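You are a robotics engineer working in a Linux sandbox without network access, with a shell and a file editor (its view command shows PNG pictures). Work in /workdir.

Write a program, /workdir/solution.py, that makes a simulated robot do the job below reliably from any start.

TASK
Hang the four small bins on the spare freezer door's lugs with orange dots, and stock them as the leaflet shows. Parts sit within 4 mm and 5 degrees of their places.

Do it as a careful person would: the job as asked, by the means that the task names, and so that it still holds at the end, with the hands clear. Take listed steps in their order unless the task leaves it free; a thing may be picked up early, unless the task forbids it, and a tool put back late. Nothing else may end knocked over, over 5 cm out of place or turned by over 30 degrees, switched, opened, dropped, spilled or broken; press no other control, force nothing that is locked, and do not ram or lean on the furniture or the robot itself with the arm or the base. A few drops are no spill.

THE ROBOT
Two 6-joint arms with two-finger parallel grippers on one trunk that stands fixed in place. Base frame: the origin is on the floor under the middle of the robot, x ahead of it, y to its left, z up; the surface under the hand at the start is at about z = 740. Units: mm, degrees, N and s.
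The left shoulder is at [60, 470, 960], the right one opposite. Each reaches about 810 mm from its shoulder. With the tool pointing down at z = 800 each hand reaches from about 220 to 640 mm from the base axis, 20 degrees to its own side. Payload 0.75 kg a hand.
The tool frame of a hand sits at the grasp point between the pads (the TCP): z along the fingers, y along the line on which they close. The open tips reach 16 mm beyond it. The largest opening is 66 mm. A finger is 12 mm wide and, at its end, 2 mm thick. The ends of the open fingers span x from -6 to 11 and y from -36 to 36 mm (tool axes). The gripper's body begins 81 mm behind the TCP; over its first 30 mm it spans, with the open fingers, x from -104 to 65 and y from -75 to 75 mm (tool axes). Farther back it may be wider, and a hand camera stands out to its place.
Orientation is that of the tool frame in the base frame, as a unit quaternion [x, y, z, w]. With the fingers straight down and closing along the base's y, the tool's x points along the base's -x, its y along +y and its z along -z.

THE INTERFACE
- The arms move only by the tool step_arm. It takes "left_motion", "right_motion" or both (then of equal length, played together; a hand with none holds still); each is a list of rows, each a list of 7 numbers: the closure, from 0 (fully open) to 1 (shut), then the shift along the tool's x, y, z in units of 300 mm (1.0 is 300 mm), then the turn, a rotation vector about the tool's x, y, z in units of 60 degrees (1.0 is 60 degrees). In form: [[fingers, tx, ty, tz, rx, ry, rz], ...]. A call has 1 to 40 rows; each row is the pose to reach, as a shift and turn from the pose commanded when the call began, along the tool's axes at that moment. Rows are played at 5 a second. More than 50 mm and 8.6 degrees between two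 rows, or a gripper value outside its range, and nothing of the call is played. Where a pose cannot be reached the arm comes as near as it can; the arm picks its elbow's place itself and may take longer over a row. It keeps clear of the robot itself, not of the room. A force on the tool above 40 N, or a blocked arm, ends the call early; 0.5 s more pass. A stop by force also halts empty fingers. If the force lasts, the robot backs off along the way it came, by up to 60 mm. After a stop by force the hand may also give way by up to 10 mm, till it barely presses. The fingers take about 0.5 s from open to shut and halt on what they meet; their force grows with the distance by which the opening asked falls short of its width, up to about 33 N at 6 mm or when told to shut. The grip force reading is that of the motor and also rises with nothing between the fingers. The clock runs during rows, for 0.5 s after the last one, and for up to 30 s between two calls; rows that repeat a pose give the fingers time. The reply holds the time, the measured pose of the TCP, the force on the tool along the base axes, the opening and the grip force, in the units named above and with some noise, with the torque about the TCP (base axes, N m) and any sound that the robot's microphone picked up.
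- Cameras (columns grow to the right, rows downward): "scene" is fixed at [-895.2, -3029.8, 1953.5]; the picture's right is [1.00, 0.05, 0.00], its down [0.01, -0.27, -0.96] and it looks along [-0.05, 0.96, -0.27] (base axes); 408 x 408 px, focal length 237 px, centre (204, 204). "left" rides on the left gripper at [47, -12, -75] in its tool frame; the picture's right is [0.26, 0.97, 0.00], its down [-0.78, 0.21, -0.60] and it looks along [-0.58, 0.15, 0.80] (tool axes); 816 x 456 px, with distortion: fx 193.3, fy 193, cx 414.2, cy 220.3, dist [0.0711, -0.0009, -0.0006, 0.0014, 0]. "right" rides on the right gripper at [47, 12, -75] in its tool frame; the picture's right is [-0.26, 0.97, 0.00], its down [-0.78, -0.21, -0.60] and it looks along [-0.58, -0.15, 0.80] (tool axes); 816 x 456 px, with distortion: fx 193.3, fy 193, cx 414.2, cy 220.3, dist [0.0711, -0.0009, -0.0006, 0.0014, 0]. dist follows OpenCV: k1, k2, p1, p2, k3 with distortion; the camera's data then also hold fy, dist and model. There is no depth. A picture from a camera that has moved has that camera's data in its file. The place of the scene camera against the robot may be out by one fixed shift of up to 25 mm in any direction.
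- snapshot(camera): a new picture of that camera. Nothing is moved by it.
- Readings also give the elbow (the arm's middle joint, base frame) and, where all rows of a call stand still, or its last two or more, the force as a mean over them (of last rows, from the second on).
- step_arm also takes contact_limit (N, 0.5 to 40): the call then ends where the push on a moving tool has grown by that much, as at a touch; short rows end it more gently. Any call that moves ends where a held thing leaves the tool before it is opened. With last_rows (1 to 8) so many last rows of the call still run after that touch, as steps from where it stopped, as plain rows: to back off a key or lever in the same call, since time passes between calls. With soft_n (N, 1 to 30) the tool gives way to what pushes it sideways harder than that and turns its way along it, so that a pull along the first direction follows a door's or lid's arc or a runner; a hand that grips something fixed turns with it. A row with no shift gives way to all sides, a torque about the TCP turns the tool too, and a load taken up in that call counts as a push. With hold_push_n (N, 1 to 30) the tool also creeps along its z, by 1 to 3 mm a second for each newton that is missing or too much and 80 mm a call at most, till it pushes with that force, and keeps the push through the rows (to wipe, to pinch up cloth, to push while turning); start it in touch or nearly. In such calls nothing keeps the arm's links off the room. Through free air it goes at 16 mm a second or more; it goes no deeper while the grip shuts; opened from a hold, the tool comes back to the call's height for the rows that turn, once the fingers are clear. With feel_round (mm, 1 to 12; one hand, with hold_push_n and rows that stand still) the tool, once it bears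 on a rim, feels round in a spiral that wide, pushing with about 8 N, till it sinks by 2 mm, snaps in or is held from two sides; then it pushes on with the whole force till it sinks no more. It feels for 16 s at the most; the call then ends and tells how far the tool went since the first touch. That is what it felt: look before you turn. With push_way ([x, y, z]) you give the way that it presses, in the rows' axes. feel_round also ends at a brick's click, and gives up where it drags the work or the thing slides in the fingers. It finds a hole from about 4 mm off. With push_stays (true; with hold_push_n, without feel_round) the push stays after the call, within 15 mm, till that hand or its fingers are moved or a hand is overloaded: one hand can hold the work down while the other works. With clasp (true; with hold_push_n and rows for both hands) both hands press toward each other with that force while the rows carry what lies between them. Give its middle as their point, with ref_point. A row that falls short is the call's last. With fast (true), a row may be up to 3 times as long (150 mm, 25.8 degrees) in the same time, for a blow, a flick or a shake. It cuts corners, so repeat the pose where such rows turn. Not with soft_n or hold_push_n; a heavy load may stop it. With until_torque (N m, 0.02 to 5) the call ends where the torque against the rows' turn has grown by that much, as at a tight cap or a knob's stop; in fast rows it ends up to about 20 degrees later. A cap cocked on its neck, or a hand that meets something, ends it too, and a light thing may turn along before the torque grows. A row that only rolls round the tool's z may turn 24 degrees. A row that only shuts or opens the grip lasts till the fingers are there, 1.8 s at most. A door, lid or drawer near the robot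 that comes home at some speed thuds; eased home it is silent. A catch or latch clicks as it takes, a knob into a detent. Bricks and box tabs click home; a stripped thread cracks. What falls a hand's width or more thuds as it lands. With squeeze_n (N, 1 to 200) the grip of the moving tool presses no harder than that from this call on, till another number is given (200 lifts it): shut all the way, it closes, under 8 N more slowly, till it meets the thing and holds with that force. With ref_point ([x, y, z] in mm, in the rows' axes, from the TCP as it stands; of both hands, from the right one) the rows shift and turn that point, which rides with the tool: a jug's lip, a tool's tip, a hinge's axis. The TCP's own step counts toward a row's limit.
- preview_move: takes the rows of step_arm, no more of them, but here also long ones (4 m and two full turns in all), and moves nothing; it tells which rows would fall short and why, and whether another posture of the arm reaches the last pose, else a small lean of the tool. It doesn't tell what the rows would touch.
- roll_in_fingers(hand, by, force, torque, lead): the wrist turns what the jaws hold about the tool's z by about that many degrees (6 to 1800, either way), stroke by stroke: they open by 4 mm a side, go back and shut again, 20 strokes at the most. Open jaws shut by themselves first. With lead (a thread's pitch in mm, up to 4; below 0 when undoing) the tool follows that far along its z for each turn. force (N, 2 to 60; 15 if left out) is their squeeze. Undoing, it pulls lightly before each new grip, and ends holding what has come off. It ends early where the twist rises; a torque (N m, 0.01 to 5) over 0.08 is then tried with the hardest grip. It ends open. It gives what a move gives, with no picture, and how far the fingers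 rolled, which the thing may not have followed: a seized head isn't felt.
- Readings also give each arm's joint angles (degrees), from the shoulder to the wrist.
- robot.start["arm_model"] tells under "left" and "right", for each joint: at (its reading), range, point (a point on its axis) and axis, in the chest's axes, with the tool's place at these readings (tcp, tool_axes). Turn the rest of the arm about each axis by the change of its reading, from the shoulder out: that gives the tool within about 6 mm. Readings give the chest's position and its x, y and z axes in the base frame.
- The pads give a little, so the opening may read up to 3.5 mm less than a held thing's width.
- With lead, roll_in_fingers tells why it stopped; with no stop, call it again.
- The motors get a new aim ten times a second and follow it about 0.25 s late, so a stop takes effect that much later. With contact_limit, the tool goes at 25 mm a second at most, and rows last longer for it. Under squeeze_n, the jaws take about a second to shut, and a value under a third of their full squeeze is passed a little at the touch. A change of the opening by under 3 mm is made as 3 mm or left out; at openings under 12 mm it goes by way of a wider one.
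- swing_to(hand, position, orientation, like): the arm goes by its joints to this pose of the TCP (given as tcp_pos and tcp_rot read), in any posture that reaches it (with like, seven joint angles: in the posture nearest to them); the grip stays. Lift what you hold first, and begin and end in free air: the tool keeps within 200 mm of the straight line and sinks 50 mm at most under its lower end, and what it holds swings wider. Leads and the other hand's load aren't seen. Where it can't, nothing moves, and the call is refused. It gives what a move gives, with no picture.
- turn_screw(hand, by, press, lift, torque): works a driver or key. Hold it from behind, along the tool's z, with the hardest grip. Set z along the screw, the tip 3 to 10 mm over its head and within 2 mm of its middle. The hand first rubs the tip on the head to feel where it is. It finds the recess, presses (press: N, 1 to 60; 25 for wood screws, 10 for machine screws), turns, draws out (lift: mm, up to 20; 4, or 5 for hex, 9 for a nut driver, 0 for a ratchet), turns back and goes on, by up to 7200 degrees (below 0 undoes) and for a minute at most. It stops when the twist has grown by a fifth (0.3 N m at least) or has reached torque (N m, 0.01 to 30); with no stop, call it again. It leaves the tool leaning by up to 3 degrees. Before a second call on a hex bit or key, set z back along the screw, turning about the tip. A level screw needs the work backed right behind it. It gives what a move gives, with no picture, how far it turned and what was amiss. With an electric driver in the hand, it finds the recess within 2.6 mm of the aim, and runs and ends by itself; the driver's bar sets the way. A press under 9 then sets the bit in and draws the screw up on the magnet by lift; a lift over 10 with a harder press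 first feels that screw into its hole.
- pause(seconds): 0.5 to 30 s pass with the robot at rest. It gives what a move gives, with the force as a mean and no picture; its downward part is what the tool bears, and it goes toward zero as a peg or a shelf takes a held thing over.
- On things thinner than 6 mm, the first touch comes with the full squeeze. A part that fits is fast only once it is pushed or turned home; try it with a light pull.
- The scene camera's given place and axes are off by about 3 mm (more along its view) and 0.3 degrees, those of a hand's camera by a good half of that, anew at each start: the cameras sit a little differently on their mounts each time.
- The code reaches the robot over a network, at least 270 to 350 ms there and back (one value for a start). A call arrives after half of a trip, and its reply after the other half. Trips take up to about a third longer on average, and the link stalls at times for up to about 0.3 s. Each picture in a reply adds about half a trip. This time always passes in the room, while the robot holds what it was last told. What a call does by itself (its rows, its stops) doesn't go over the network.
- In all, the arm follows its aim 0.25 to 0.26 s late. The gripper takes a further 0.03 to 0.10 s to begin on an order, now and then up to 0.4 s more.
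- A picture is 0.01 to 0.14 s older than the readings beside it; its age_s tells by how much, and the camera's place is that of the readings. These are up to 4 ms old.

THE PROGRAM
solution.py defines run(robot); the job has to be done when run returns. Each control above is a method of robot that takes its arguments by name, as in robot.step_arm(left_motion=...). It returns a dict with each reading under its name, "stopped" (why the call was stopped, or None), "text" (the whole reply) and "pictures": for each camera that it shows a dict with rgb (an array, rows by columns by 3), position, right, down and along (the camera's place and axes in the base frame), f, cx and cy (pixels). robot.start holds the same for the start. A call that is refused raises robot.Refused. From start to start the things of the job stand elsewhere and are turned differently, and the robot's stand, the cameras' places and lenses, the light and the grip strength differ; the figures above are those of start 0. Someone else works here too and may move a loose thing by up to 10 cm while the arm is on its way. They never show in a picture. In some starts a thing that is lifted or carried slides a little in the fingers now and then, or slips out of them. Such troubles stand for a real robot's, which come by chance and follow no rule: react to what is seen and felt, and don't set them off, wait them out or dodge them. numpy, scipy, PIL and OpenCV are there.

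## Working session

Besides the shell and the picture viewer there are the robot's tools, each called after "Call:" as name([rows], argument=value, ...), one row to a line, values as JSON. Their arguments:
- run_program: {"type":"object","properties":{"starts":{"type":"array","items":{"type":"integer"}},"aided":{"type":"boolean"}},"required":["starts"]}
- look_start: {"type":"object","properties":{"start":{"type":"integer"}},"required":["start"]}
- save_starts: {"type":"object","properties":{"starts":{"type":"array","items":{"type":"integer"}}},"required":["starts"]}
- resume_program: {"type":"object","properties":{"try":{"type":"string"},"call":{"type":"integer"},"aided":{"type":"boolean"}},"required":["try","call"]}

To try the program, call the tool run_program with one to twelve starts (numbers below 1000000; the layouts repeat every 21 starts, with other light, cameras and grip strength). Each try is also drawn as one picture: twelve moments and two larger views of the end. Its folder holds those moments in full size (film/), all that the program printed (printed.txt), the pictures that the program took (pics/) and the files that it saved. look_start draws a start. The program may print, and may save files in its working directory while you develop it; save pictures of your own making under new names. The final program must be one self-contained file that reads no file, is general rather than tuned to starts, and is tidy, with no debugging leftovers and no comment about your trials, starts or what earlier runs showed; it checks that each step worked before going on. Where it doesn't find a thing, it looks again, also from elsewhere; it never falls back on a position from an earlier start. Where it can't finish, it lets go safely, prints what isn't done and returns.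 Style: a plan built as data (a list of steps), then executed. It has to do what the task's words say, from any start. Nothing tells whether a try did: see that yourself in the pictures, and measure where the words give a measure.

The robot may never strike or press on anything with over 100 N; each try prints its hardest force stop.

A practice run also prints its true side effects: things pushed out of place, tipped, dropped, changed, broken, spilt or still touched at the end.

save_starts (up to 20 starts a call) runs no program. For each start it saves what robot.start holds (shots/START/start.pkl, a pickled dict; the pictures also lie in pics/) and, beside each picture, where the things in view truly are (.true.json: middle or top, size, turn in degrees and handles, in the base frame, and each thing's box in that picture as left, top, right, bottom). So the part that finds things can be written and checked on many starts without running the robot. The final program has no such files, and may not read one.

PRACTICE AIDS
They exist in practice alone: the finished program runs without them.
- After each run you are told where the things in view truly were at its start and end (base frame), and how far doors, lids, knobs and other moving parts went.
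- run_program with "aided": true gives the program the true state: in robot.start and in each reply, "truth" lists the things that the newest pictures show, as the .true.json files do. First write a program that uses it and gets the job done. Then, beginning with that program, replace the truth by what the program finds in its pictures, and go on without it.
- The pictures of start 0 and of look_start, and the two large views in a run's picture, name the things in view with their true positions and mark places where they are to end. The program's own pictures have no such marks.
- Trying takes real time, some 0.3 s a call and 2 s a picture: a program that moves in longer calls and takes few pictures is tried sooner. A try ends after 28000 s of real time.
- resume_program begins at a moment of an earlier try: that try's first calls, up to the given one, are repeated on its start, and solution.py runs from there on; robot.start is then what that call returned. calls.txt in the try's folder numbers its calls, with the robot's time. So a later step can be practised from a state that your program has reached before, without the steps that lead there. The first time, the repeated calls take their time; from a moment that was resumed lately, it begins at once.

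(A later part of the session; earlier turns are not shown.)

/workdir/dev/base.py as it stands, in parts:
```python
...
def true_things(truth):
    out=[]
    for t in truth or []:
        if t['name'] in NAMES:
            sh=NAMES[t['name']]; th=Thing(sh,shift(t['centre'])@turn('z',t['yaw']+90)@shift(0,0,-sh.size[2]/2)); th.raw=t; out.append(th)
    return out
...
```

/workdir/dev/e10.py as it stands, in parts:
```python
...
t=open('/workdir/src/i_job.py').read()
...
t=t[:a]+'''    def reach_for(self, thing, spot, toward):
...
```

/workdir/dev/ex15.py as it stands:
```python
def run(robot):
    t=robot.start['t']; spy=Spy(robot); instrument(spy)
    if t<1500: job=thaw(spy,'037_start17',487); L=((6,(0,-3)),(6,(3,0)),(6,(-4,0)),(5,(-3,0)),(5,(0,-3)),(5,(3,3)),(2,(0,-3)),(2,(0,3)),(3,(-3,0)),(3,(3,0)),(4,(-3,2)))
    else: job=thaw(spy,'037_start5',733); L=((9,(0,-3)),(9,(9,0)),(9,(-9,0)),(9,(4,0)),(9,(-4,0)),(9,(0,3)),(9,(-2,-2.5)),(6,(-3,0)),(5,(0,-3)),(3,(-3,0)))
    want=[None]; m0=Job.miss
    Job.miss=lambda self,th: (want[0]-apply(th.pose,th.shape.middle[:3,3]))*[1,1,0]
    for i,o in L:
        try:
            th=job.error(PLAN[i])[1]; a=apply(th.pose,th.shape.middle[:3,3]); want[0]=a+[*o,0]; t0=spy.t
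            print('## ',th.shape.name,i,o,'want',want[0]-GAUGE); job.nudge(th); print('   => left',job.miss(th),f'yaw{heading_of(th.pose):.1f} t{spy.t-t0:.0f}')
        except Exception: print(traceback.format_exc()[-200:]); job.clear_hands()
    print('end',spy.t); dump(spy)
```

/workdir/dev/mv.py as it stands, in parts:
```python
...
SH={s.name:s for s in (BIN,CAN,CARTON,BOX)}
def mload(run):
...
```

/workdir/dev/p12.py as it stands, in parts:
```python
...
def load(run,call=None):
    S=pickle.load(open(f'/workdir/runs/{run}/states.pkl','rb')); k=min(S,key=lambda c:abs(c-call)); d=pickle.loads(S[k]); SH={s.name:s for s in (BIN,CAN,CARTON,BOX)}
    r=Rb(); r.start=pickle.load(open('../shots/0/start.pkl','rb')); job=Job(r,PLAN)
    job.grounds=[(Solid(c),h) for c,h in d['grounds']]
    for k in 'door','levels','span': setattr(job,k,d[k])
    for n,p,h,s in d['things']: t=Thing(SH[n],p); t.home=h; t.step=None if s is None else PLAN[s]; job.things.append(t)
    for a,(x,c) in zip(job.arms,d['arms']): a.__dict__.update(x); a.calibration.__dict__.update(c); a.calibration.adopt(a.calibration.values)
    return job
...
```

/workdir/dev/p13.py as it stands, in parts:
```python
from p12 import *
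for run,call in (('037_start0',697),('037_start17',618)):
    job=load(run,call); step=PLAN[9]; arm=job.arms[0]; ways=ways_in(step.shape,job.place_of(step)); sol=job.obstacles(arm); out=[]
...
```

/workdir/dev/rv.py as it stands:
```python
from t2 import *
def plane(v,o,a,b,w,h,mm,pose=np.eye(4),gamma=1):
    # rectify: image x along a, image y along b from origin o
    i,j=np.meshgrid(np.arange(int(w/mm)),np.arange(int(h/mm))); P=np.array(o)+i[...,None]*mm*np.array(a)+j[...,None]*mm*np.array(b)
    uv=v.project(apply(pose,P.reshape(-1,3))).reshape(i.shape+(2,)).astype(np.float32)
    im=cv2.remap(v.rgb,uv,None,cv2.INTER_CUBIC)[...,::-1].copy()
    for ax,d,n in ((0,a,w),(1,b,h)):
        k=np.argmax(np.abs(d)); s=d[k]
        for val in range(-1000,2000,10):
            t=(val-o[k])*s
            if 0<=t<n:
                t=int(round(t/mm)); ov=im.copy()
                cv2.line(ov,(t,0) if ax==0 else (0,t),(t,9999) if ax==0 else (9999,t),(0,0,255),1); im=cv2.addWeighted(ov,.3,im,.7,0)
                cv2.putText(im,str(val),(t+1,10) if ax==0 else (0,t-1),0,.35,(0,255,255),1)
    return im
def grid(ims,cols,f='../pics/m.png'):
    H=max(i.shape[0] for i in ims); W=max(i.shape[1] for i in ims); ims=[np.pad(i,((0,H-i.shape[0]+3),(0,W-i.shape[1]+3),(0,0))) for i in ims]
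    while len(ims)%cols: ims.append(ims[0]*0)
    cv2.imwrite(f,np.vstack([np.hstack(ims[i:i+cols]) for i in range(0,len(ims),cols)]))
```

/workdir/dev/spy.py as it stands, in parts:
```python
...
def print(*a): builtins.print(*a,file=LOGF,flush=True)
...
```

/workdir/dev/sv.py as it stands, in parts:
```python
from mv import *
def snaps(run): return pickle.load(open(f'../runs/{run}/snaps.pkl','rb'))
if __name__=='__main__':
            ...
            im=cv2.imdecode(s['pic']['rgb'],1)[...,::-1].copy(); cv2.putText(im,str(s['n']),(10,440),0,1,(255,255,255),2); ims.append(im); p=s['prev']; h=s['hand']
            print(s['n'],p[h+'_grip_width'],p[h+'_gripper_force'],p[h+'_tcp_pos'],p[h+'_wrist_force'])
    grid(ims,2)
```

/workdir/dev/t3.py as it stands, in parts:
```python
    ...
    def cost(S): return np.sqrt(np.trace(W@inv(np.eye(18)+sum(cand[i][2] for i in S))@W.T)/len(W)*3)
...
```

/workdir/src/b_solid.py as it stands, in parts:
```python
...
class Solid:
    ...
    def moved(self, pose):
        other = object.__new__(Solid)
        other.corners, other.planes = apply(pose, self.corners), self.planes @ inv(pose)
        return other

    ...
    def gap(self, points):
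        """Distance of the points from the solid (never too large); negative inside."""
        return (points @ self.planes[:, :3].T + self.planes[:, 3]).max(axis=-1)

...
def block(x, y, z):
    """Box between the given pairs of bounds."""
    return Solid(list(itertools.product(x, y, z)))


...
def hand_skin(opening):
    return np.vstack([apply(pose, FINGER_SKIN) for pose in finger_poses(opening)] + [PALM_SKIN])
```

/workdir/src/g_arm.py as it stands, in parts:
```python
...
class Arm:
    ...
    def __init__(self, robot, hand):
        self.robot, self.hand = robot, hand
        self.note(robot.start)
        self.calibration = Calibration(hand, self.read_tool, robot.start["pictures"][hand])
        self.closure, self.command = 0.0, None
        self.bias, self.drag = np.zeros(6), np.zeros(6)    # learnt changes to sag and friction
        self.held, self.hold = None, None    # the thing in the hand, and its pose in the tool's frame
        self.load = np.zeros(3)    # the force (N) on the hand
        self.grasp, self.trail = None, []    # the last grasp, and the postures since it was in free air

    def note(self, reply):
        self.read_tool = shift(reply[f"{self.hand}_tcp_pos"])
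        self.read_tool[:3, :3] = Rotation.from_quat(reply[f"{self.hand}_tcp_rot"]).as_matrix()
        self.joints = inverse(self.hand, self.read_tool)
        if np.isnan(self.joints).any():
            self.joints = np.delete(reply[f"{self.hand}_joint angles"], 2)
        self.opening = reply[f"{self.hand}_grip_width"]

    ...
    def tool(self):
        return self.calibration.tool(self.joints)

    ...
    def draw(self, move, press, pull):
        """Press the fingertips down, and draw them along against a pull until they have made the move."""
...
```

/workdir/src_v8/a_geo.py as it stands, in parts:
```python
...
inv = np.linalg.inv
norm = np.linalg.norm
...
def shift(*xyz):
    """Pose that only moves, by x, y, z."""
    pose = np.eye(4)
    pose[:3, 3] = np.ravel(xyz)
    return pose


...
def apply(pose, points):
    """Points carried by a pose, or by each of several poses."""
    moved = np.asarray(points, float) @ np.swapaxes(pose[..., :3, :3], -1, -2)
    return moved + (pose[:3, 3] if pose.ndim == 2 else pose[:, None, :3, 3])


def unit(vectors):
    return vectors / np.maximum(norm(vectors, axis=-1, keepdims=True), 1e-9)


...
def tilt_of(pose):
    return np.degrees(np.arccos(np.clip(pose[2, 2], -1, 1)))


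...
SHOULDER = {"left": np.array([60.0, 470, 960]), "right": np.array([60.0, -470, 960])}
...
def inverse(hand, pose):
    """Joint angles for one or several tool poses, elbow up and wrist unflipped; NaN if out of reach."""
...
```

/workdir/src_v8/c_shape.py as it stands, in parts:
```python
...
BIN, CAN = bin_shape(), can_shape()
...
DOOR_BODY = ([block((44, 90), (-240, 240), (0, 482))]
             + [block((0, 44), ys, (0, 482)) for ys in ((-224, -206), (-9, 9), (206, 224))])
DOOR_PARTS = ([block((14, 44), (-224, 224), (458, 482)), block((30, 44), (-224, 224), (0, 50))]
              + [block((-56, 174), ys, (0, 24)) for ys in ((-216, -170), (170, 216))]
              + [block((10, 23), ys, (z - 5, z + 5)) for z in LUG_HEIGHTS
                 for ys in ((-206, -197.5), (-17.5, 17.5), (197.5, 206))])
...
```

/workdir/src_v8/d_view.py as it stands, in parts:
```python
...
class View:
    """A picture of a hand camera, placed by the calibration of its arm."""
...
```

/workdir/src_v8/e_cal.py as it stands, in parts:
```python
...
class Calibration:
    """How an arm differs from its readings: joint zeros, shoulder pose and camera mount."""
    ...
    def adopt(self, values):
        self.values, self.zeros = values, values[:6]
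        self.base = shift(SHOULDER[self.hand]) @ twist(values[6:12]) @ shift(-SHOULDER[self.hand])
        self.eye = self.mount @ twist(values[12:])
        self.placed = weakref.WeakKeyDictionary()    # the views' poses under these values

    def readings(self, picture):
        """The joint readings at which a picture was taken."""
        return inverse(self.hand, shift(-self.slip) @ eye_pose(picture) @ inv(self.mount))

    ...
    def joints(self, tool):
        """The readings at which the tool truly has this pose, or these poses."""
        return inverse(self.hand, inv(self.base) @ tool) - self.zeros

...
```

```bash
cd /workdir; cat > dev/nl.sh <<'E'
#!/bin/bash
grep -v -E 'TEXT|settle|route' /workdir/runs/$1*/log.txt | sed 's/ c0\.[0-9]*//; s/ dyaw[-0-9.]*//; s/  */ /g; s/ e0\..*//; s/ err.*//; s/stroke.*//; s/cost[0-9.]*//; s/ x \[.*//; s/ 0\. *\]/]/; s/ true//; s/ tilt[0-9/]*//; s/^ left //; s/^ [0-9]* reach_for/at/; s/^ [0-9]* nudge//; s/ shove//; s/\[ /[/g' | tr '\n' '|' | sed 's/|##/\n##/g'; echo
E
chmod +x dev/nl.sh; dev/nl.sh 038
```

```text
## carton 6 (0, -3) want [627.5 -33.6 886.9]|^^^^^^^^^^^^^^^^^^^^^^^^^^^^^^^^^^^| File "solution.py", line 1576, in reach_for| raise Trouble(f"no fingertip reaches the {thing.shape.name}")|<run_path>.Trouble: no fingertip reaches the carton|
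## carton 6 (3, 0) want [630.5 -30.6 886.9]| left v6.5  z [0.7 -0.4 -0.6]| right v6.7  z [0.7 0.2 -0.7]|at[627. -30. 887.] yaw0|[628. -31. 887.] yaw0|[629. -31. 887.] yaw0|[629. -31. 887.] yaw0|[630. -31. 887.] yaw0|[629. -31. 887.] yaw0| => left [1.8 -0.2] yaw0.1 t1343
## carton 6 (-4, 0) want [624.7 -30.4 886.7]|^^^^^^^^^^^^^^^^^^^^^^^^^^^^^^^^^^^| File "solution.py", line 1576, in reach_for| raise Trouble(f"no fingertip reaches the {thing.shape.name}")|<run_path>.Trouble: no fingertip reaches the carton|
## carton 5 (-3, 0) want [623.3 51.1 886.9]| left v6.4  z [0.7 -0.1 -0.7]|at[628. 50. 887.] yaw0|[-3.1 -1.8] 5.5|[-0.1 -2.1] 6.3|[625. 52. 887.] yaw1| => left [-0.9 -1.8 -0. ] yaw0.8 t47
## carton 5 (0, -3) want [624.2 49.9 887.4]| left v6.8  z [0.7 0. -0.7]|at[625. 52. 887.] yaw1|[2.4 -3.2] 5.1|[0.8 -0.5] 3.9|[624. 52. 887.] yaw1| => left [1.1 -3.1 -0. ] yaw1.1 t30
## carton 5 (3, 3) want [626.1 56. 887.4]| left v7.0  z [0.6 0. -0.8]| right v5.1  z [0.8 0.5 -0.4]|at[624. 52. 887.] yaw1|[625. 52. 887.] yaw1|[626. 52. 887.] yaw0|[626. 52. 887.] yaw-1|[626. 52. 887.] yaw-1|[627. 52. 887.] yaw-1|[627. 52. 887.] yaw-1| => left [-1.6 2.7] yaw-1.4 t31
## can 2 (0, -3) want [626.9 277.5 843.5]| left v7.2  z [0.4 0.4 -0.8]|at[627. 279. 845.] yaw36|[-0.2 -1.7] 0.8|[-0.1 -1.2] 0.7|[-0.1 -1.] 0.6|[-0.3 -0.6] 0.7|[627. 278. 845.] yaw36| => left [1. -1.8] yaw0.0 t34
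## can 2 (0, 3) want [625.9 282.3 843. ]| left v7.8  z [0.4 0. -0.9]|at[627. 278. 845.] yaw36|[0.2 4.] 0.2|[0.7 3.1] 0.4|[0.7 2.6] 0.5|[2.6 0.8] 0.6|[-2.3 0.9 -0. ] -0.7|[3. -0.2] 0.0|[625. 281. 845.] yaw35| => left [1.9 -0.1 -0. ] yaw0.0 t41
## can 3 (-3, 0) want [625.7 222.8 843.3]| left v7.2  z [0.5 0. -0.9]|at[629. 222. 845.] yaw46|[-3.4 -0.1] 0.3|[-0.7 -0.8] 0.5|[1.4 -1.1] 0.5|[625. 223. 845.] yaw46|f f.pose is thing.pose][0]; return r| File "solution.py", line 1336, in measure| raise Trouble(f"the {shape.name} is not where it should be")|<run_path>.Trouble: the can is not where it should be|
## can 3 (3, 0) want [631.6 223.2 842.8]| left v6.8  z [0.6 0. -0.8]|at[625. 223. 845.] yaw46|[627. 222. 845.] yaw48|[632. 221. 845.] yaw49|[632. 221. 845.] yaw49| => left [-0.7 1. -0. ] yaw0.0 t25
## can 4 (-3, 2) want [625. 166.6 844.1]| left v6.8  z [0.5 -0.4 -0.8]|at[628. 165. 845.] yaw60|[-2.3 0.1] 0.3|[0.5 -0.6] 0.3|[625. 167. 845.] yaw60|f f.pose is thing.pose][0]; return r| File "solution.py", line 1336, in measure| raise Trouble(f"the {shape.name} is not where it should be")|<run_path>.Trouble: the can is not where it should be||end 1622.5|
```

```bash
cd /workdir; for s in 5 17 7 2; do echo == $s; grep -A7 -E 'set_down true\[ *61[0-9]\. +-?[0-9]+\. +[89][0-9][0-9]' runs/037_start$s/log.txt | grep -v -E 'TEXT|WATCH|open true|shove|reach|nudge|-nb|move|^#|pick' | sed 's/ c0\.[0-9]*//; s/ dyaw/ dy/; s/  */ /g; s/ e0\..*//; s/bias.*//' | cut -c1-100; done; grep -h -E 'let_go true\[ *62.*867' runs/037_start{5,17,7,2}/log.txt | cut -c1-70
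```

```text
== 5
 255 set_down true[614. 52. 896.] yaw0 tilt15/8 err[-0.3 -0.9 0.2] dy0.0 tilt14.2
 down true[615. 52. 891.] yaw0 tilt15/8 err[-0.7 0. -0.4] dy0.1 tilt13.8 j3 27
 262 let_go true[627. 53. 887.] yaw-1 tilt2/1 err[-0.3 0.8 -0.2] dy0.2 tilt2.0
 settle 4 tries miss 0.9 [ 0.6 -0.2 1.6] 
--
 385 set_down true[616. -32. 893.] yaw1 tilt15/8 err[0. 0.5 0.5] dy-0.0 tilt14.0
 settle 6 tries miss 4.2 [ 1.8 2.3 -1. ] 
 down true[617. -31. 889.] yaw1 tilt14/8 err[0.2 1.2 0.6] dy-0.3 tilt13.7 j3 21
 398 let_go true[631. -30. 887.] yaw1 tilt2/1 err[ 0. -0.2 0.2] dy0.3 tilt2.2
== 17
 278 set_down true[613. 52. 894.] yaw0 tilt16/9 err[ 3.2 -2.2 1.5] dy-0.2 tilt15.2
 STOP step_arm stopped in row 12 (left hand): the force on the tool passed its limit at 40 N (the re
To stand the left carton in the lower right bin: the left arm was stopped: stopped in row 12 (left h
--
 327 set_down true[612. 52. 896.] yaw0 tilt14/8 err[ 2.8 -2. 1.2] dy-0.3 tilt14.0
 down true[613. 54. 894.] yaw0 tilt15/8 err[-0.5 -0.4 -0.2] dy0.3 tilt13.9 j3 30
--
 406 set_down true[614. -31. 901.] yaw0 tilt15/8 err[-0.6 -2.7 -0.2] dy-0.5 tilt14.6
 down true[615. -31. 893.] yaw0 tilt14/7 err[-0.8 -1.6 -0.3] dy0.1 tilt13.9 j3 31
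== 7
 482 set_down true[614. 49. 897.] yaw0 tilt15/8 err[-0.5 0.5 0.4] dy-0.2 tilt14.5
 settle 6 tries miss 5.5 [ 2.5 -2. 10.4] 
 down true[617. 48. 895.] yaw0 tilt15/8 err[ 1. -1.9 0.8] dy0.2 tilt14.5 j3 17
 495 let_go true[627. 46. 887.] yaw-1 tilt2/1 err[ 0.5 -0.4 -0.3] dy-0.2 tilt2.7
--
 584 set_down true[614. -32. 897.] yaw0 tilt14/7 err[ 0.6 -0.9 -0.1] dy0.5 tilt14.6
 settle 6 tries miss 1.4 [0.5 0.3 1.2] 
 down true[615. -34. 889.] yaw0 tilt15/8 err[ 0.2 -0.8 0.3] dy0.3 tilt14.3 j3 26
 597 let_go true[629. -34. 887.] yaw0 tilt2/1 err[-0.6 0.5 0.2] dy-0.3 tilt1.5
== 2
 280 set_down true[613. 50. 899.] yaw0 tilt14/8 err[ 0.4 -0.4 0.3] dy0.2 tilt14.0
 down true[615. 50. 889.] yaw-1 tilt15/8 err[-0.5 -0.1 0.7] dy0.7 tilt14.4 j3 28
 289 let_go true[628. 50. 887.] yaw-1 tilt2/1 err[ 0.5 -0.4 0.2] dy0.5 tilt2.6
--
 337 set_down true[617. -33. 893.] yaw0 tilt18/10 err[ 0.4 -1.3 0.3] dy-0.0 tilt18.8
To stand the right carton in the lower right bin: the left arm cannot go straight to its goal.
 341 clear_hands true[567. -33. 996.] yaw0 tilt24/10 err[ 0.4 -0.1 0.5] dy-0.7 tilt24.6
 350 let_go true[414. -31. 790.] yaw-21 tilt0/0 err[ 0.7 -1.5 -0. ] dy0.8 tilt0.0
 find 7 views 10 things 8s
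--
 385 set_down true[615. -34. 895.] yaw0 tilt14/7 err[-0.1 -0.9 0.4] dy-0.1 tilt13.9
 settle 6 tries miss 4.4 [ 1.3 -0.1 11.9] 
 down true[616. -33. 889.] yaw0 tilt14/8 err[-0.6 -0.6 0.6] dy0.3 tilt13.6 j3 17
 398 let_go true[628. -33. 887.] yaw1 tilt2/1 err[0.2 0.7 0.4] dy-0.4 tilt1.8
 118 let_go true[628.   9. 867.] yaw0 tilt0/0 err[ 0.6  0.2 -1.5] dyaw
 105 let_go true[628.   7. 867.] yaw0 tilt1/2 err[-0.4  1.8 -1.9] dyaw
 136 let_go true[628.   7. 867.] yaw0 tilt0/0 err[ 1.3  0.7 -1.2] dyaw
 111 let_go true[628.   7. 867.] yaw0 tilt0/0 err[ 0.9  0.2 -1.7] dyaw
```

```bash
cd /workdir/dev; cat mv.py | head -24; cat > k10.py <<'E'
from mv import *
for run in sys.argv[1:]:
    for m in mload(run):
        if m['shape'] in('carton','box') and m['held'] and m['tag']=='set_down':
            v=m['view']; ts=[t for t in true_things(m['truth']) if t.shape is m['sh']]
            S=pickle.loads(list(pickle.load(open(f'/workdir/runs/{run}/states.pkl','rb')).values())[0]); G=S['gauge']
            c=apply(m['pose'],m['sh'].middle[:3,3])-G; t=min(ts,key=lambda t:norm(t.raw['centre']-c)); err=c-t.raw['centre']
            sk=hand_skin(m['opening']); P=apply(v.tool,sk); out=[]
            for i,s in enumerate(DOOR_BODY+DOOR_PARTS):
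                g=s.moved(m['door']).gap(P); out.append((g.min(),i,sk[g.argmin()],apply(inv(m['door']),P[g.argmin()])))
            g,i,p,q=min(out,key=lambda o:o[0])
            ed=apply(inv(m['door'])@m['pose'],[(-m['sh'].size[0]/2,0,0)])[0]; tl=tilt_of(m['pose']); z0=(140 if m['shape']=='carton' else 275)-44+5
            rim=ed[0]-1.5-(53.5-(ed[2]-z0))*np.tan(np.radians(tl))+35.9
            print(run[-3:],m['n'],m['hand'][0],'err',err,f'j3 {v.joints[2]:.0f} j5 {v.joints[4]:.0f} gap{g:.1f} solid{i} tool',p.round(),'door',q.round(),f'rim{rim:.1f} z{ed[2]-z0:.1f}')
E
python3 k10.py 037_start{0,2,5,6,7,17}
```

```text
from t10 import *
from rv import grid
from i_job import *
import glob
View.rgb=property(lambda s:s.image)
SH={s.name:s for s in (BIN,CAN,CARTON,BOX)}
def mload(run):
    M=pickle.load(open(glob.glob(f'../runs/{run}/meas.pkl')[0],'rb'))
    for m in M:
        if isinstance(m['cal'],dict): c=object.__new__(Calibration); c.__dict__.update(m['cal']); c.adopt(c.values)
        else: c=CAL9[int(run.split('start')[1]),m['hand']]
        m['view']=View(dict(m['pic'],rgb=cv2.imdecode(m['pic']['rgb'],1)),c,m['opening']); m['sh']=SH[m['shape']]
        mid=apply(m['pose'],m['sh'].middle[:3,3]); ts=[t for t in true_things(m['truth']) if t.shape is m['sh']]
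        m['true']=min(ts,key=lambda t:norm(t.raw['centre']-mid)) if ts else None
        m['screens']=[s.moved(m['door']) for s in DOOR[:6]]+[s.moved(p) for n,p in m['others'] if n!='bin' for s in SH[n].solids]
    return M
def show(m,k=1.5):
    im=draw(m['view'],m['sh'],m['guess'],k=k,col=(0,0,255)); im=draw(m['view'],m['sh'],m['pose'],im,k=k)
    cv2.putText(im,f"{m['n']} {m['tag']}",(10,im.shape[0]-10),0,1,(255,255,255),2); return im
if __name__=='__main__':
    M=mload(sys.argv[1]); ns=list(map(int,sys.argv[2:])); M=[m for m in M if not ns or m['n'] in ns]
    grid([show(m,1.5 if len(M)<3 else 1) for m in M],1 if len(M)<3 else 2)
rt0 257 l err [ 1.1 -1.7  0.5] j3 21 j5 69 gap4.9 solid2 tool [  30.   75. -111.] door [ -5.  -8. 320.] rim1.1 z-0.7
rt0 313 l err [ 1.3 -1.3  0.7] j3 22 j5 67 gap5.5 solid2 tool [  30.   75. -111.] door [ -5.  -7. 326.] rim4.3 z5.5
rt0 369 l err [ 2.2 -2.2  0.1] j3 19 j5 69 gap5.2 solid2 tool [  30.   75. -111.] door [ -5.  -9. 322.] rim1.4 z2.2
rt0 575 r err [-0.4  0.5  0.3] j3 26 j5 61 gap6.2 solid1 tool [ 30. -67. -91.] door [  -6. -200.  302.] rim1.1 z2.6
rt0 719 l err [ 0.6  2.3 -0.8] j3 53 j5 67 gap10.4 solid4 tool [  8. -75. -81.] door [  4. 138. 449.] rim6.0 z6.6
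rt2 280 l err [ 0.4 -0.4  0.3] j3 25 j5 66 gap9.2 solid24 tool [ 30.  75. -81.] door [  1. -23. 306.] rim1.3 z8.6
rt2 337 l err [ 0.4 -1.3  0.3] j3 24 j5 52 gap15.8 solid2 tool [  66.   34. -100.] door [-16. -22. 250.] rim3.2 z2.0
rt2 385 l err [-0.1 -0.9  0.4] j3 17 j5 56 gap14.0 solid2 tool [  66.   34. -100.] door [-14. -22. 250.] rim1.8 z4.7
rt2 528 l err [-1.   0.5 -0.3] j3 50 j5 70 gap6.2 solid4 tool [  0. -75. -88.] door [  8. 148. 452.] rim4.2 z6.5
rt5 255 l err [-0.3 -0.9  0.2] j3 26 j5 65 gap12.0 solid24 tool [ 22.  75. -81.] door [  0. -30. 304.] rim0.8 z5.4
rt5 385 r err [0.  0.5 0.5] j3 27 j5 60 gap7.1 solid1 tool [  30.  -75. -111.] door [  -7. -205.  321.] rim2.5 z2.8
rt5 655 l err [ 0.5  1.1 -0.4] j3 58 j5 63 gap13.2 solid4 tool [  8. -75. -81.] door [  1. 145. 448.] rim4.4 z5.0
rt6 268 l err [ 0.5 -0.7  0.3] j3 25 j5 65 gap11.1 solid2 tool [ 30.  75. -81.] door [  1. -20. 302.] rim1.5 z5.2
rt7 482 l err [-0.5  0.5  0.4] j3 25 j5 66 gap9.4 solid24 tool [ 30.  75. -81.] door [  3. -25. 306.] rim0.9 z6.6
rt7 584 l err [ 0.6 -0.9 -0.1] j3 27 j5 50 gap13.2 solid2 tool [  66.   34. -100.] door [-13. -21. 252.] rim1.9 z6.1
rt7 723 l err [-0.3 -1.9  0.1] j3 56 j5 65 gap10.2 solid4 tool [ -8.  75. -81.] door [  4. 137. 449.] rim3.3 z4.2
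t17 278 l err [ 3.2 -2.2  1.5] j3 23 j5 66 gap12.6 solid24 tool [ 30.  75. -81.] door [  4. -30. 305.] rim3.1 z4.6
t17 327 l err [ 2.8 -2.   1.2] j3 23 j5 67 gap12.9 solid24 tool [ 30.  75. -81.] door [  2. -30. 307.] rim2.2 z6.4
t17 406 l err [-0.6 -2.7 -0.2] j3 30 j5 47 gap17.1 solid2 tool [  66.   34. -100.] door [-17. -25. 263.] rim1.7 z10.0
t17 636 l err [ 0.4  1.1 -0.5] j3 61 j5 59 gap10.8 solid4 tool [  8. -75. -81.] door [  3. 135. 448.] rim4.5 z5.8
```

```bash
cd /workdir/dev; cat > k11.py <<'E'
from mv import *
for run,ns in (('037_start17',(273,278,327,329,330,331,406)),('037_start0',(247,257,313,369)),('037_start5',(255,385)),('037_start7',(482,))):
    st,S=pickle.load(open(f'../runs/{run}/snaps.pkl','rb'))
    for s in S:
        if s['n'] in ns:
            h=s['hand']; r=s['reply']; p=s['prev']; T=shift(r[h+'_tcp_pos']); T[:3,:3]=Rotation.from_quat(r[h+'_tcp_rot']).as_matrix()
            cal=Calibration(h,(lambda T0:T0)(np.block([[Rotation.from_quat(st[h+'_tcp_rot']).as_matrix(),np.array(st[h+'_tcp_pos'])[:,None]],[np.zeros((1,3)),np.ones((1,1))]])),st['pictures'][h])
            print(run[-3:],s['n'],'F',p[h+'_wrist_force'],'M',p[h+'_moment'],'q',np.delete(r[h+'_joint angles'],2),'inv',inverse(h,T)[1:3],'pic',cal.readings(s['pic'])[1:3],'moved',np.subtract(r[h+'_tcp_pos'],p[h+'_tcp_pos']))
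print([j['range'] for j in st['arm_model']['left']['joints']] if 'joints' in st['arm_model']['left'] else st['arm_model']['left'])
E
python3 k11.py
```

```text
Traceback (most recent call last):
  File "/workdir/dev/k11.py", line 6, in <module>
    h=s['hand']; r=s['reply']; p=s['prev']; T=shift(r[h+'_tcp_pos']); T[:3,:3]=Rotation.from_quat(r[h+'_tcp_rot']).as_matrix()
                                                    ~^^^^^^^^^^^^^^
KeyError: 'left_tcp_pos'
```

```bash
cd /workdir/dev; sed -i "s/r=s\['reply'\]; p=s\['prev'\]/r=p=s['prev']/; s/,'moved'.*/)/" k11.py; python3 k11.py | cut -c1-400
```

```text
t17 273 F [11.3, -11.7, 0.1] M [0.06, 0.12, 0.08] q [ 46.7  38.   50.7 -16.8  56.1 -42.8] inv [37.9 50.9] pic [38. 51.]
t17 278 F [0.9, 0.4, -4.8] M [-0.12, -0.06, -0.02] q [ 41.5  58.   22.9  -8.7  66.1 -51.2] inv [58.  22.9] pic [58.1 22.6]
t17 327 F [-3.0, 3.4, -2.2] M [0.0, 0.13, 0.1] q [ 41.8  57.6  22.8  -9.9  67.  -50.5] inv [57.3 23.4] pic [57.9 22.6]
t17 330 F [-14.7, 13.6, -4.3] M [-0.14, -0.05, 0.0] q [ 41.7  54.6  29.8  -9.9  62.9 -49.4] inv [54.4 30.2] pic [54.6 29.9]
t17 406 F [-12.4, 9.9, -4.7] M [0.08, -0.11, -0.02] q [ 39.1  56.8  30.1  18.4  47.1 -68. ] inv [56.7 30.2] pic [56.7 30. ]
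rt0 247 F [-7.3, 7.7, -5.7] M [-0.15, 0.0, -0.04] q [ 41.8  35.8  53.8  -6.1  54.5 -50.8] inv [35.7 54. ] pic [35.6 54.2]
rt0 257 F [12.4, -8.3, -3.5] M [-0.1, 0.16, 0.11] q [ 36.5  60.3  19.5   3.3  69.4 -58.9] inv [60.4 19.3] pic [59.7 20.6]
rt0 313 F [-3.5, 3.3, -1.6] M [-0.04, 0.07, -0.09] q [ 36.4  58.8  21.7   3.8  67.3 -58.5] inv [58.8 21.6] pic [58.4 22.5]
rt0 369 F [13.1, -9.5, -4.6] M [0.06, 0.17, 0.09] q [ 36.6  61.   17.9   3.2  69.8 -58.6] inv [60.6 18.7] pic [60.3 19.3]
rt5 255 F [-10.0, 7.9, -5.3] M [-0.08, -0.11, 0.04] q [ 39.7  57.3  25.2  -5.7  65.5 -54.7] inv [57.1 25.7] pic [57.  25.9]
rt5 385 F [-3.7, -2.6, -4.5] M [-0.12, 0.18, -0.02] q [ 40.   56.9  26.8  -1.   60.3 -54.4] inv [56.8 26.8] pic [56.8 26.8]
rt7 482 F [-7.2, 6.1, -6.7] M [-0.2, 0.04, 0.04] q [ 39.6  56.9  24.8  -3.5  66.2 -47.7] inv [56.9 24.6] pic [56.6 25. ]
{'at': [59.46, 12.78, 0.0, 48.06, 0.06, 120.34, 59.37], 'range': [[-175.0, 175.0], [-104.0, 70.0], [0.0, 0.0], [2.0, 178.0], [-175.0, 175.0], [-105.0, 126.0], [-175.0, 175.0]], 'point': [[60.0, 470.0, -48.0], [60.0, 470.0, 0.0], [60.0, 470.0, 0.0], [123.2, 362.8, 279.4], [212.0, 212.4, 376.9], [256.4, 137.2, 425.6], [255.2, 139.0, 320.9]], 'axis': [[0.0, 0.0, -1.0], [0.8613, 0.5082, 0.0], [0.0, 0.
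```

```bash
cd /workdir/dev; cat > k12.py <<'E'
from mv import *
run='037_start17'; M={m['n']:m for m in mload(run)}; st,S=pickle.load(open(f'../runs/{run}/snaps.pkl','rb')); S={s['n']:s for s in S}
m=M[327]; ims=[]
for n in 327,330:
    v=View(dict(S[n]['pic'],rgb=cv2.imdecode(S[n]['pic']['rgb'],1)),m['view'].calibration,m['opening'])
    hold=inv(m['view'].tool)@m['pose']; im=draw(v,m['sh'],v.tool@hold,k=1.5)
    for nm,p in m['others']:
        if nm=='bin' and abs(p[2,3]-836)<9: im=draw(v,BIN,p,im,k=1.5,col=(0,0,255))
    ims.append(im); print([t for t in S[n]['truth'] if 'carton' in t['name']], S[n]['pic'].get('age_s'))
grid(ims,1)
E
python3 k12.py | cut -c1-500
```

```text
[{'name': 'lemon ice carton', 'centre': [612.0, 52.0, 896.0], 'size': [76.0, 42.0, 92.0], 'yaw': -90.0, 'tilt': 14, 'foot_top_z': [846.0, 946.0]}, {'name': 'lemon ice carton', 'centre': [462.0, -307.0, 786.0], 'size': [76.0, 42.0, 92.0], 'yaw': 180.0, 'tilt': 0, 'foot_top_z': [740.0, 832.0]}] 0.101
[{'name': 'lemon ice carton', 'centre': [613.0, 54.0, 894.0], 'size': [76.0, 42.0, 92.0], 'yaw': -90.0, 'tilt': 15, 'foot_top_z': [844.0, 944.0]}, {'name': 'lemon ice carton', 'centre': [462.0, -307.0, 786.0], 'size': [76.0, 42.0, 92.0], 'yaw': 180.0, 'tilt': 0, 'foot_top_z': [740.0, 832.0]}] 0.098
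```

View /workdir/pics/m.png

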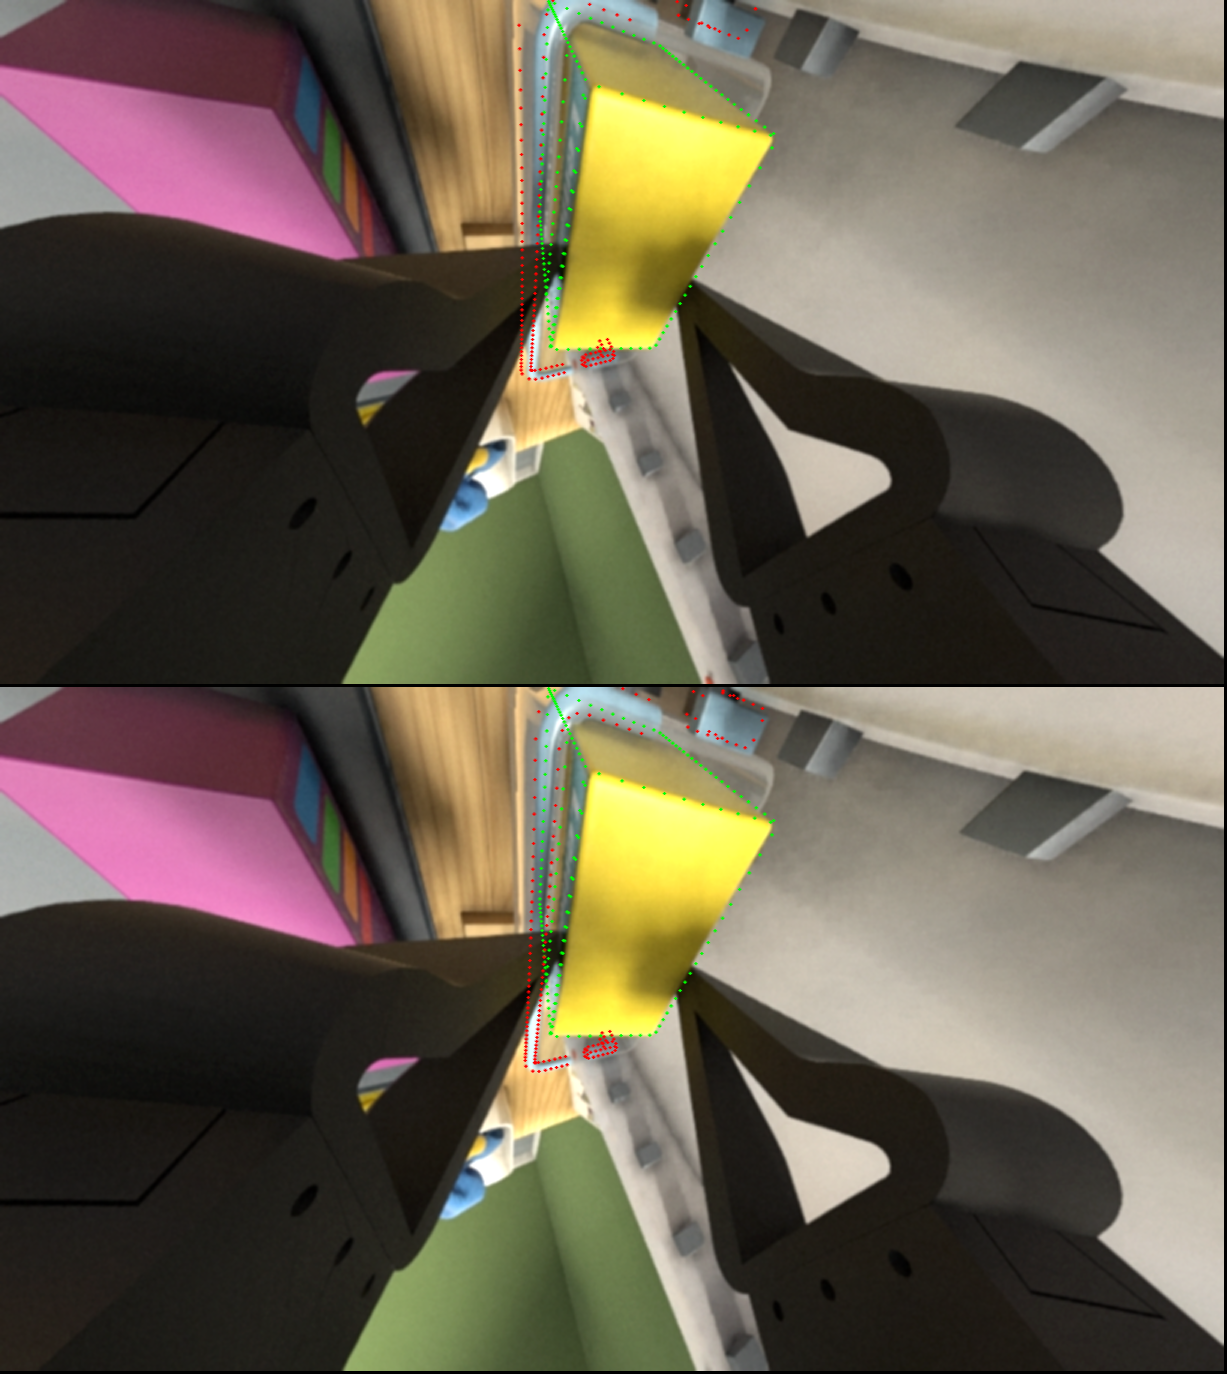

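```bash
cd /workdir/dev; cat > k13.py <<'E'
from mv import *
R=[]
for run in sys.argv[1:]:
    G=pickle.loads(list(pickle.load(open(f'/workdir/runs/{run}/states.pkl','rb')).values())[0])['gauge']
    M=pickle.load(open(f'../runs/{run}/meas.pkl','rb'))
    for m in M:
        if m['shape']!='carton' or 'nb' in m['tag']: continue
        c=object.__new__(Calibration); c.__dict__.update(m['cal']); c.adopt(c.values); j=c.readings(m['pic']); sh=SH[m['shape']]
        ts=[t for t in true_things(m['truth']) if t.shape is sh]
        if not ts: continue
        p=apply(m['pose'],sh.middle[:3,3])-G; t=min(ts,key=lambda t:norm(t.raw['centre']-p)); e=p-t.raw['centre']; d=unit((p-SHOULDER[m['hand']])*[1,1,0])
        if p[0]>540 and p[2]>850: R.append((j[2],e@d,j[4],run[-3:],m['n'],m['tag'],m['hand'][0]))
R.sort()
for r in R:
    if r[0]<36: print(f'{r[0]:.0f} rad{r[1]:.1f} j5 {r[2]:.0f}',*r[3:],end=' | ')
print(); A=np.array([r[:2] for r in R])
for a in range(35,90,10): s=A[(A[:,0]>a)&(A[:,0]<a+10),1]; print(a,len(s),s.mean().round(1),s.std().round(1))
E
python3 k13.py 037_start{0,2,5,6,7,17} 2>&1 | grep -v Warn
```

```text
  for a in range(35,90,10): s=A[(A[:,0]>a)&(A[:,0]<a+10),1]; print(a,len(s),s.mean().round(1),s.std().round(1))
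  ret = ret.dtype.type(ret / rcount)
  ret = _var(a, axis=axis, dtype=dtype, out=out, ddof=ddof,
  arrmean = um.true_divide(arrmean, div, out=arrmean,
  ret = ret.dtype.type(ret / rcount)
17 rad0.5 j5 56 rt2 385 set_down l | 19 rad3.1 j5 69 rt0 369 set_down l | 21 rad1.9 j5 69 rt0 257 set_down l | 22 rad1.8 j5 67 rt0 313 set_down l | 23 rad3.9 j5 66 t17 278 set_down l | 23 rad3.5 j5 67 t17 327 set_down l | 24 rad1.2 j5 52 rt2 337 set_down l | 25 rad0.6 j5 66 rt2 280 set_down l | 25 rad-0.7 j5 66 rt7 482 set_down l | 25 rad0.8 j5 65 rt6 268 set_down l | 26 rad0.3 j5 65 rt5 255 set_down l | 26 rad-0.0 j5 61 rt0 575 set_down r | 27 rad0.3 j5 60 rt5 385 set_down r | 27 rad1.0 j5 50 rt7 584 set_down l | 30 rad1.4 j5 47 t17 406 set_down l | 36 rad0.6 j5 63 rt7 495 let_go l | 
35 14 0.1 0.5
45 39 -0.5 0.6
55 47 0.2 0.8
65 4 -0.7 0.5
75 1 0.6 0.0
85 0 nan nan
```

```bash
cd /workdir/dev; grep -E 'FAILED|reach_for true.*845|nudge true.*845' ../runs/038_start17/log.txt | cut -c1-140; python3 mv.py 038_start17 $(grep FAILED ../runs/038_start17/log.txt | awk '{print $1}')
```

```text
 548 reach_for true[627. 279. 845.] yaw36 tilt2/3 err[-0.4  0.8 -1.8] dyaw0.0 tilt1.0 e0.85 c0.00 n23 op0.0 d0.8
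 558 nudge true[627. 278. 845.] yaw36 tilt2/3 err[-1.1  1.3 -2. ] dyaw0.0 tilt1.1 e0.84 c0.00 n26 op0.0 d0.9
 561 reach_for true[627. 278. 845.] yaw36 tilt2/3 err[-1.1  1.1 -2.1] dyaw0.0 tilt1.1 e0.87 c0.00 n29 op0.0 d0.2
 573 nudge true[625. 281. 845.] yaw35 tilt2/3 err[-1.1  1.4 -1.7] dyaw0.0 tilt1.1 e0.87 c0.00 n29 op0.0 d3.8
 576 reach_for true[629. 222. 845.] yaw46 tilt2/2 err[-0.4  1.2 -2.2] dyaw0.0 tilt1.2 e0.89 c0.00 n24 op0.0 d0.6
 585 nudge true[625. 223. 845.] yaw46 tilt2/3 err[ 3.6  0.2 -2.2] dyaw0.0 tilt1.2 FAILED op0.0 
 588 reach_for true[625. 223. 845.] yaw46 tilt2/3 err[-0.4  0.8 -1.5] dyaw0.0 tilt0.9 e0.93 c0.56 n82 op0.0 d4.1
 592 nudge true[627. 222. 845.] yaw48 tilt2/3 err[-0.1  1.4 -1.5] dyaw0.0 tilt0.8 e0.81 c0.22 n64 op0.0 d2.4
 594 nudge true[632. 221. 845.] yaw49 tilt2/2 err[ 0.2  1.3 -1.3] dyaw0.0 tilt0.7 e0.83 c0.28 n64 op0.0 d5.4
 597 nudge true[632. 221. 845.] yaw49 tilt2/2 err[ 0.3  1.2 -1.4] dyaw0.0 tilt0.9 e0.94 c0.72 n83 op0.0 d0.4
 601 reach_for true[628. 165. 845.] yaw60 tilt2/2 err[-0.5  1.2 -1.4] dyaw0.0 tilt1.3 e0.87 c0.00 n21 op0.0 d1.8
 610 nudge true[625. 167. 845.] yaw60 tilt2/3 err[ 2.5 -0.8 -1.4] dyaw0.0 tilt1.3 FAILED op0.0 
```

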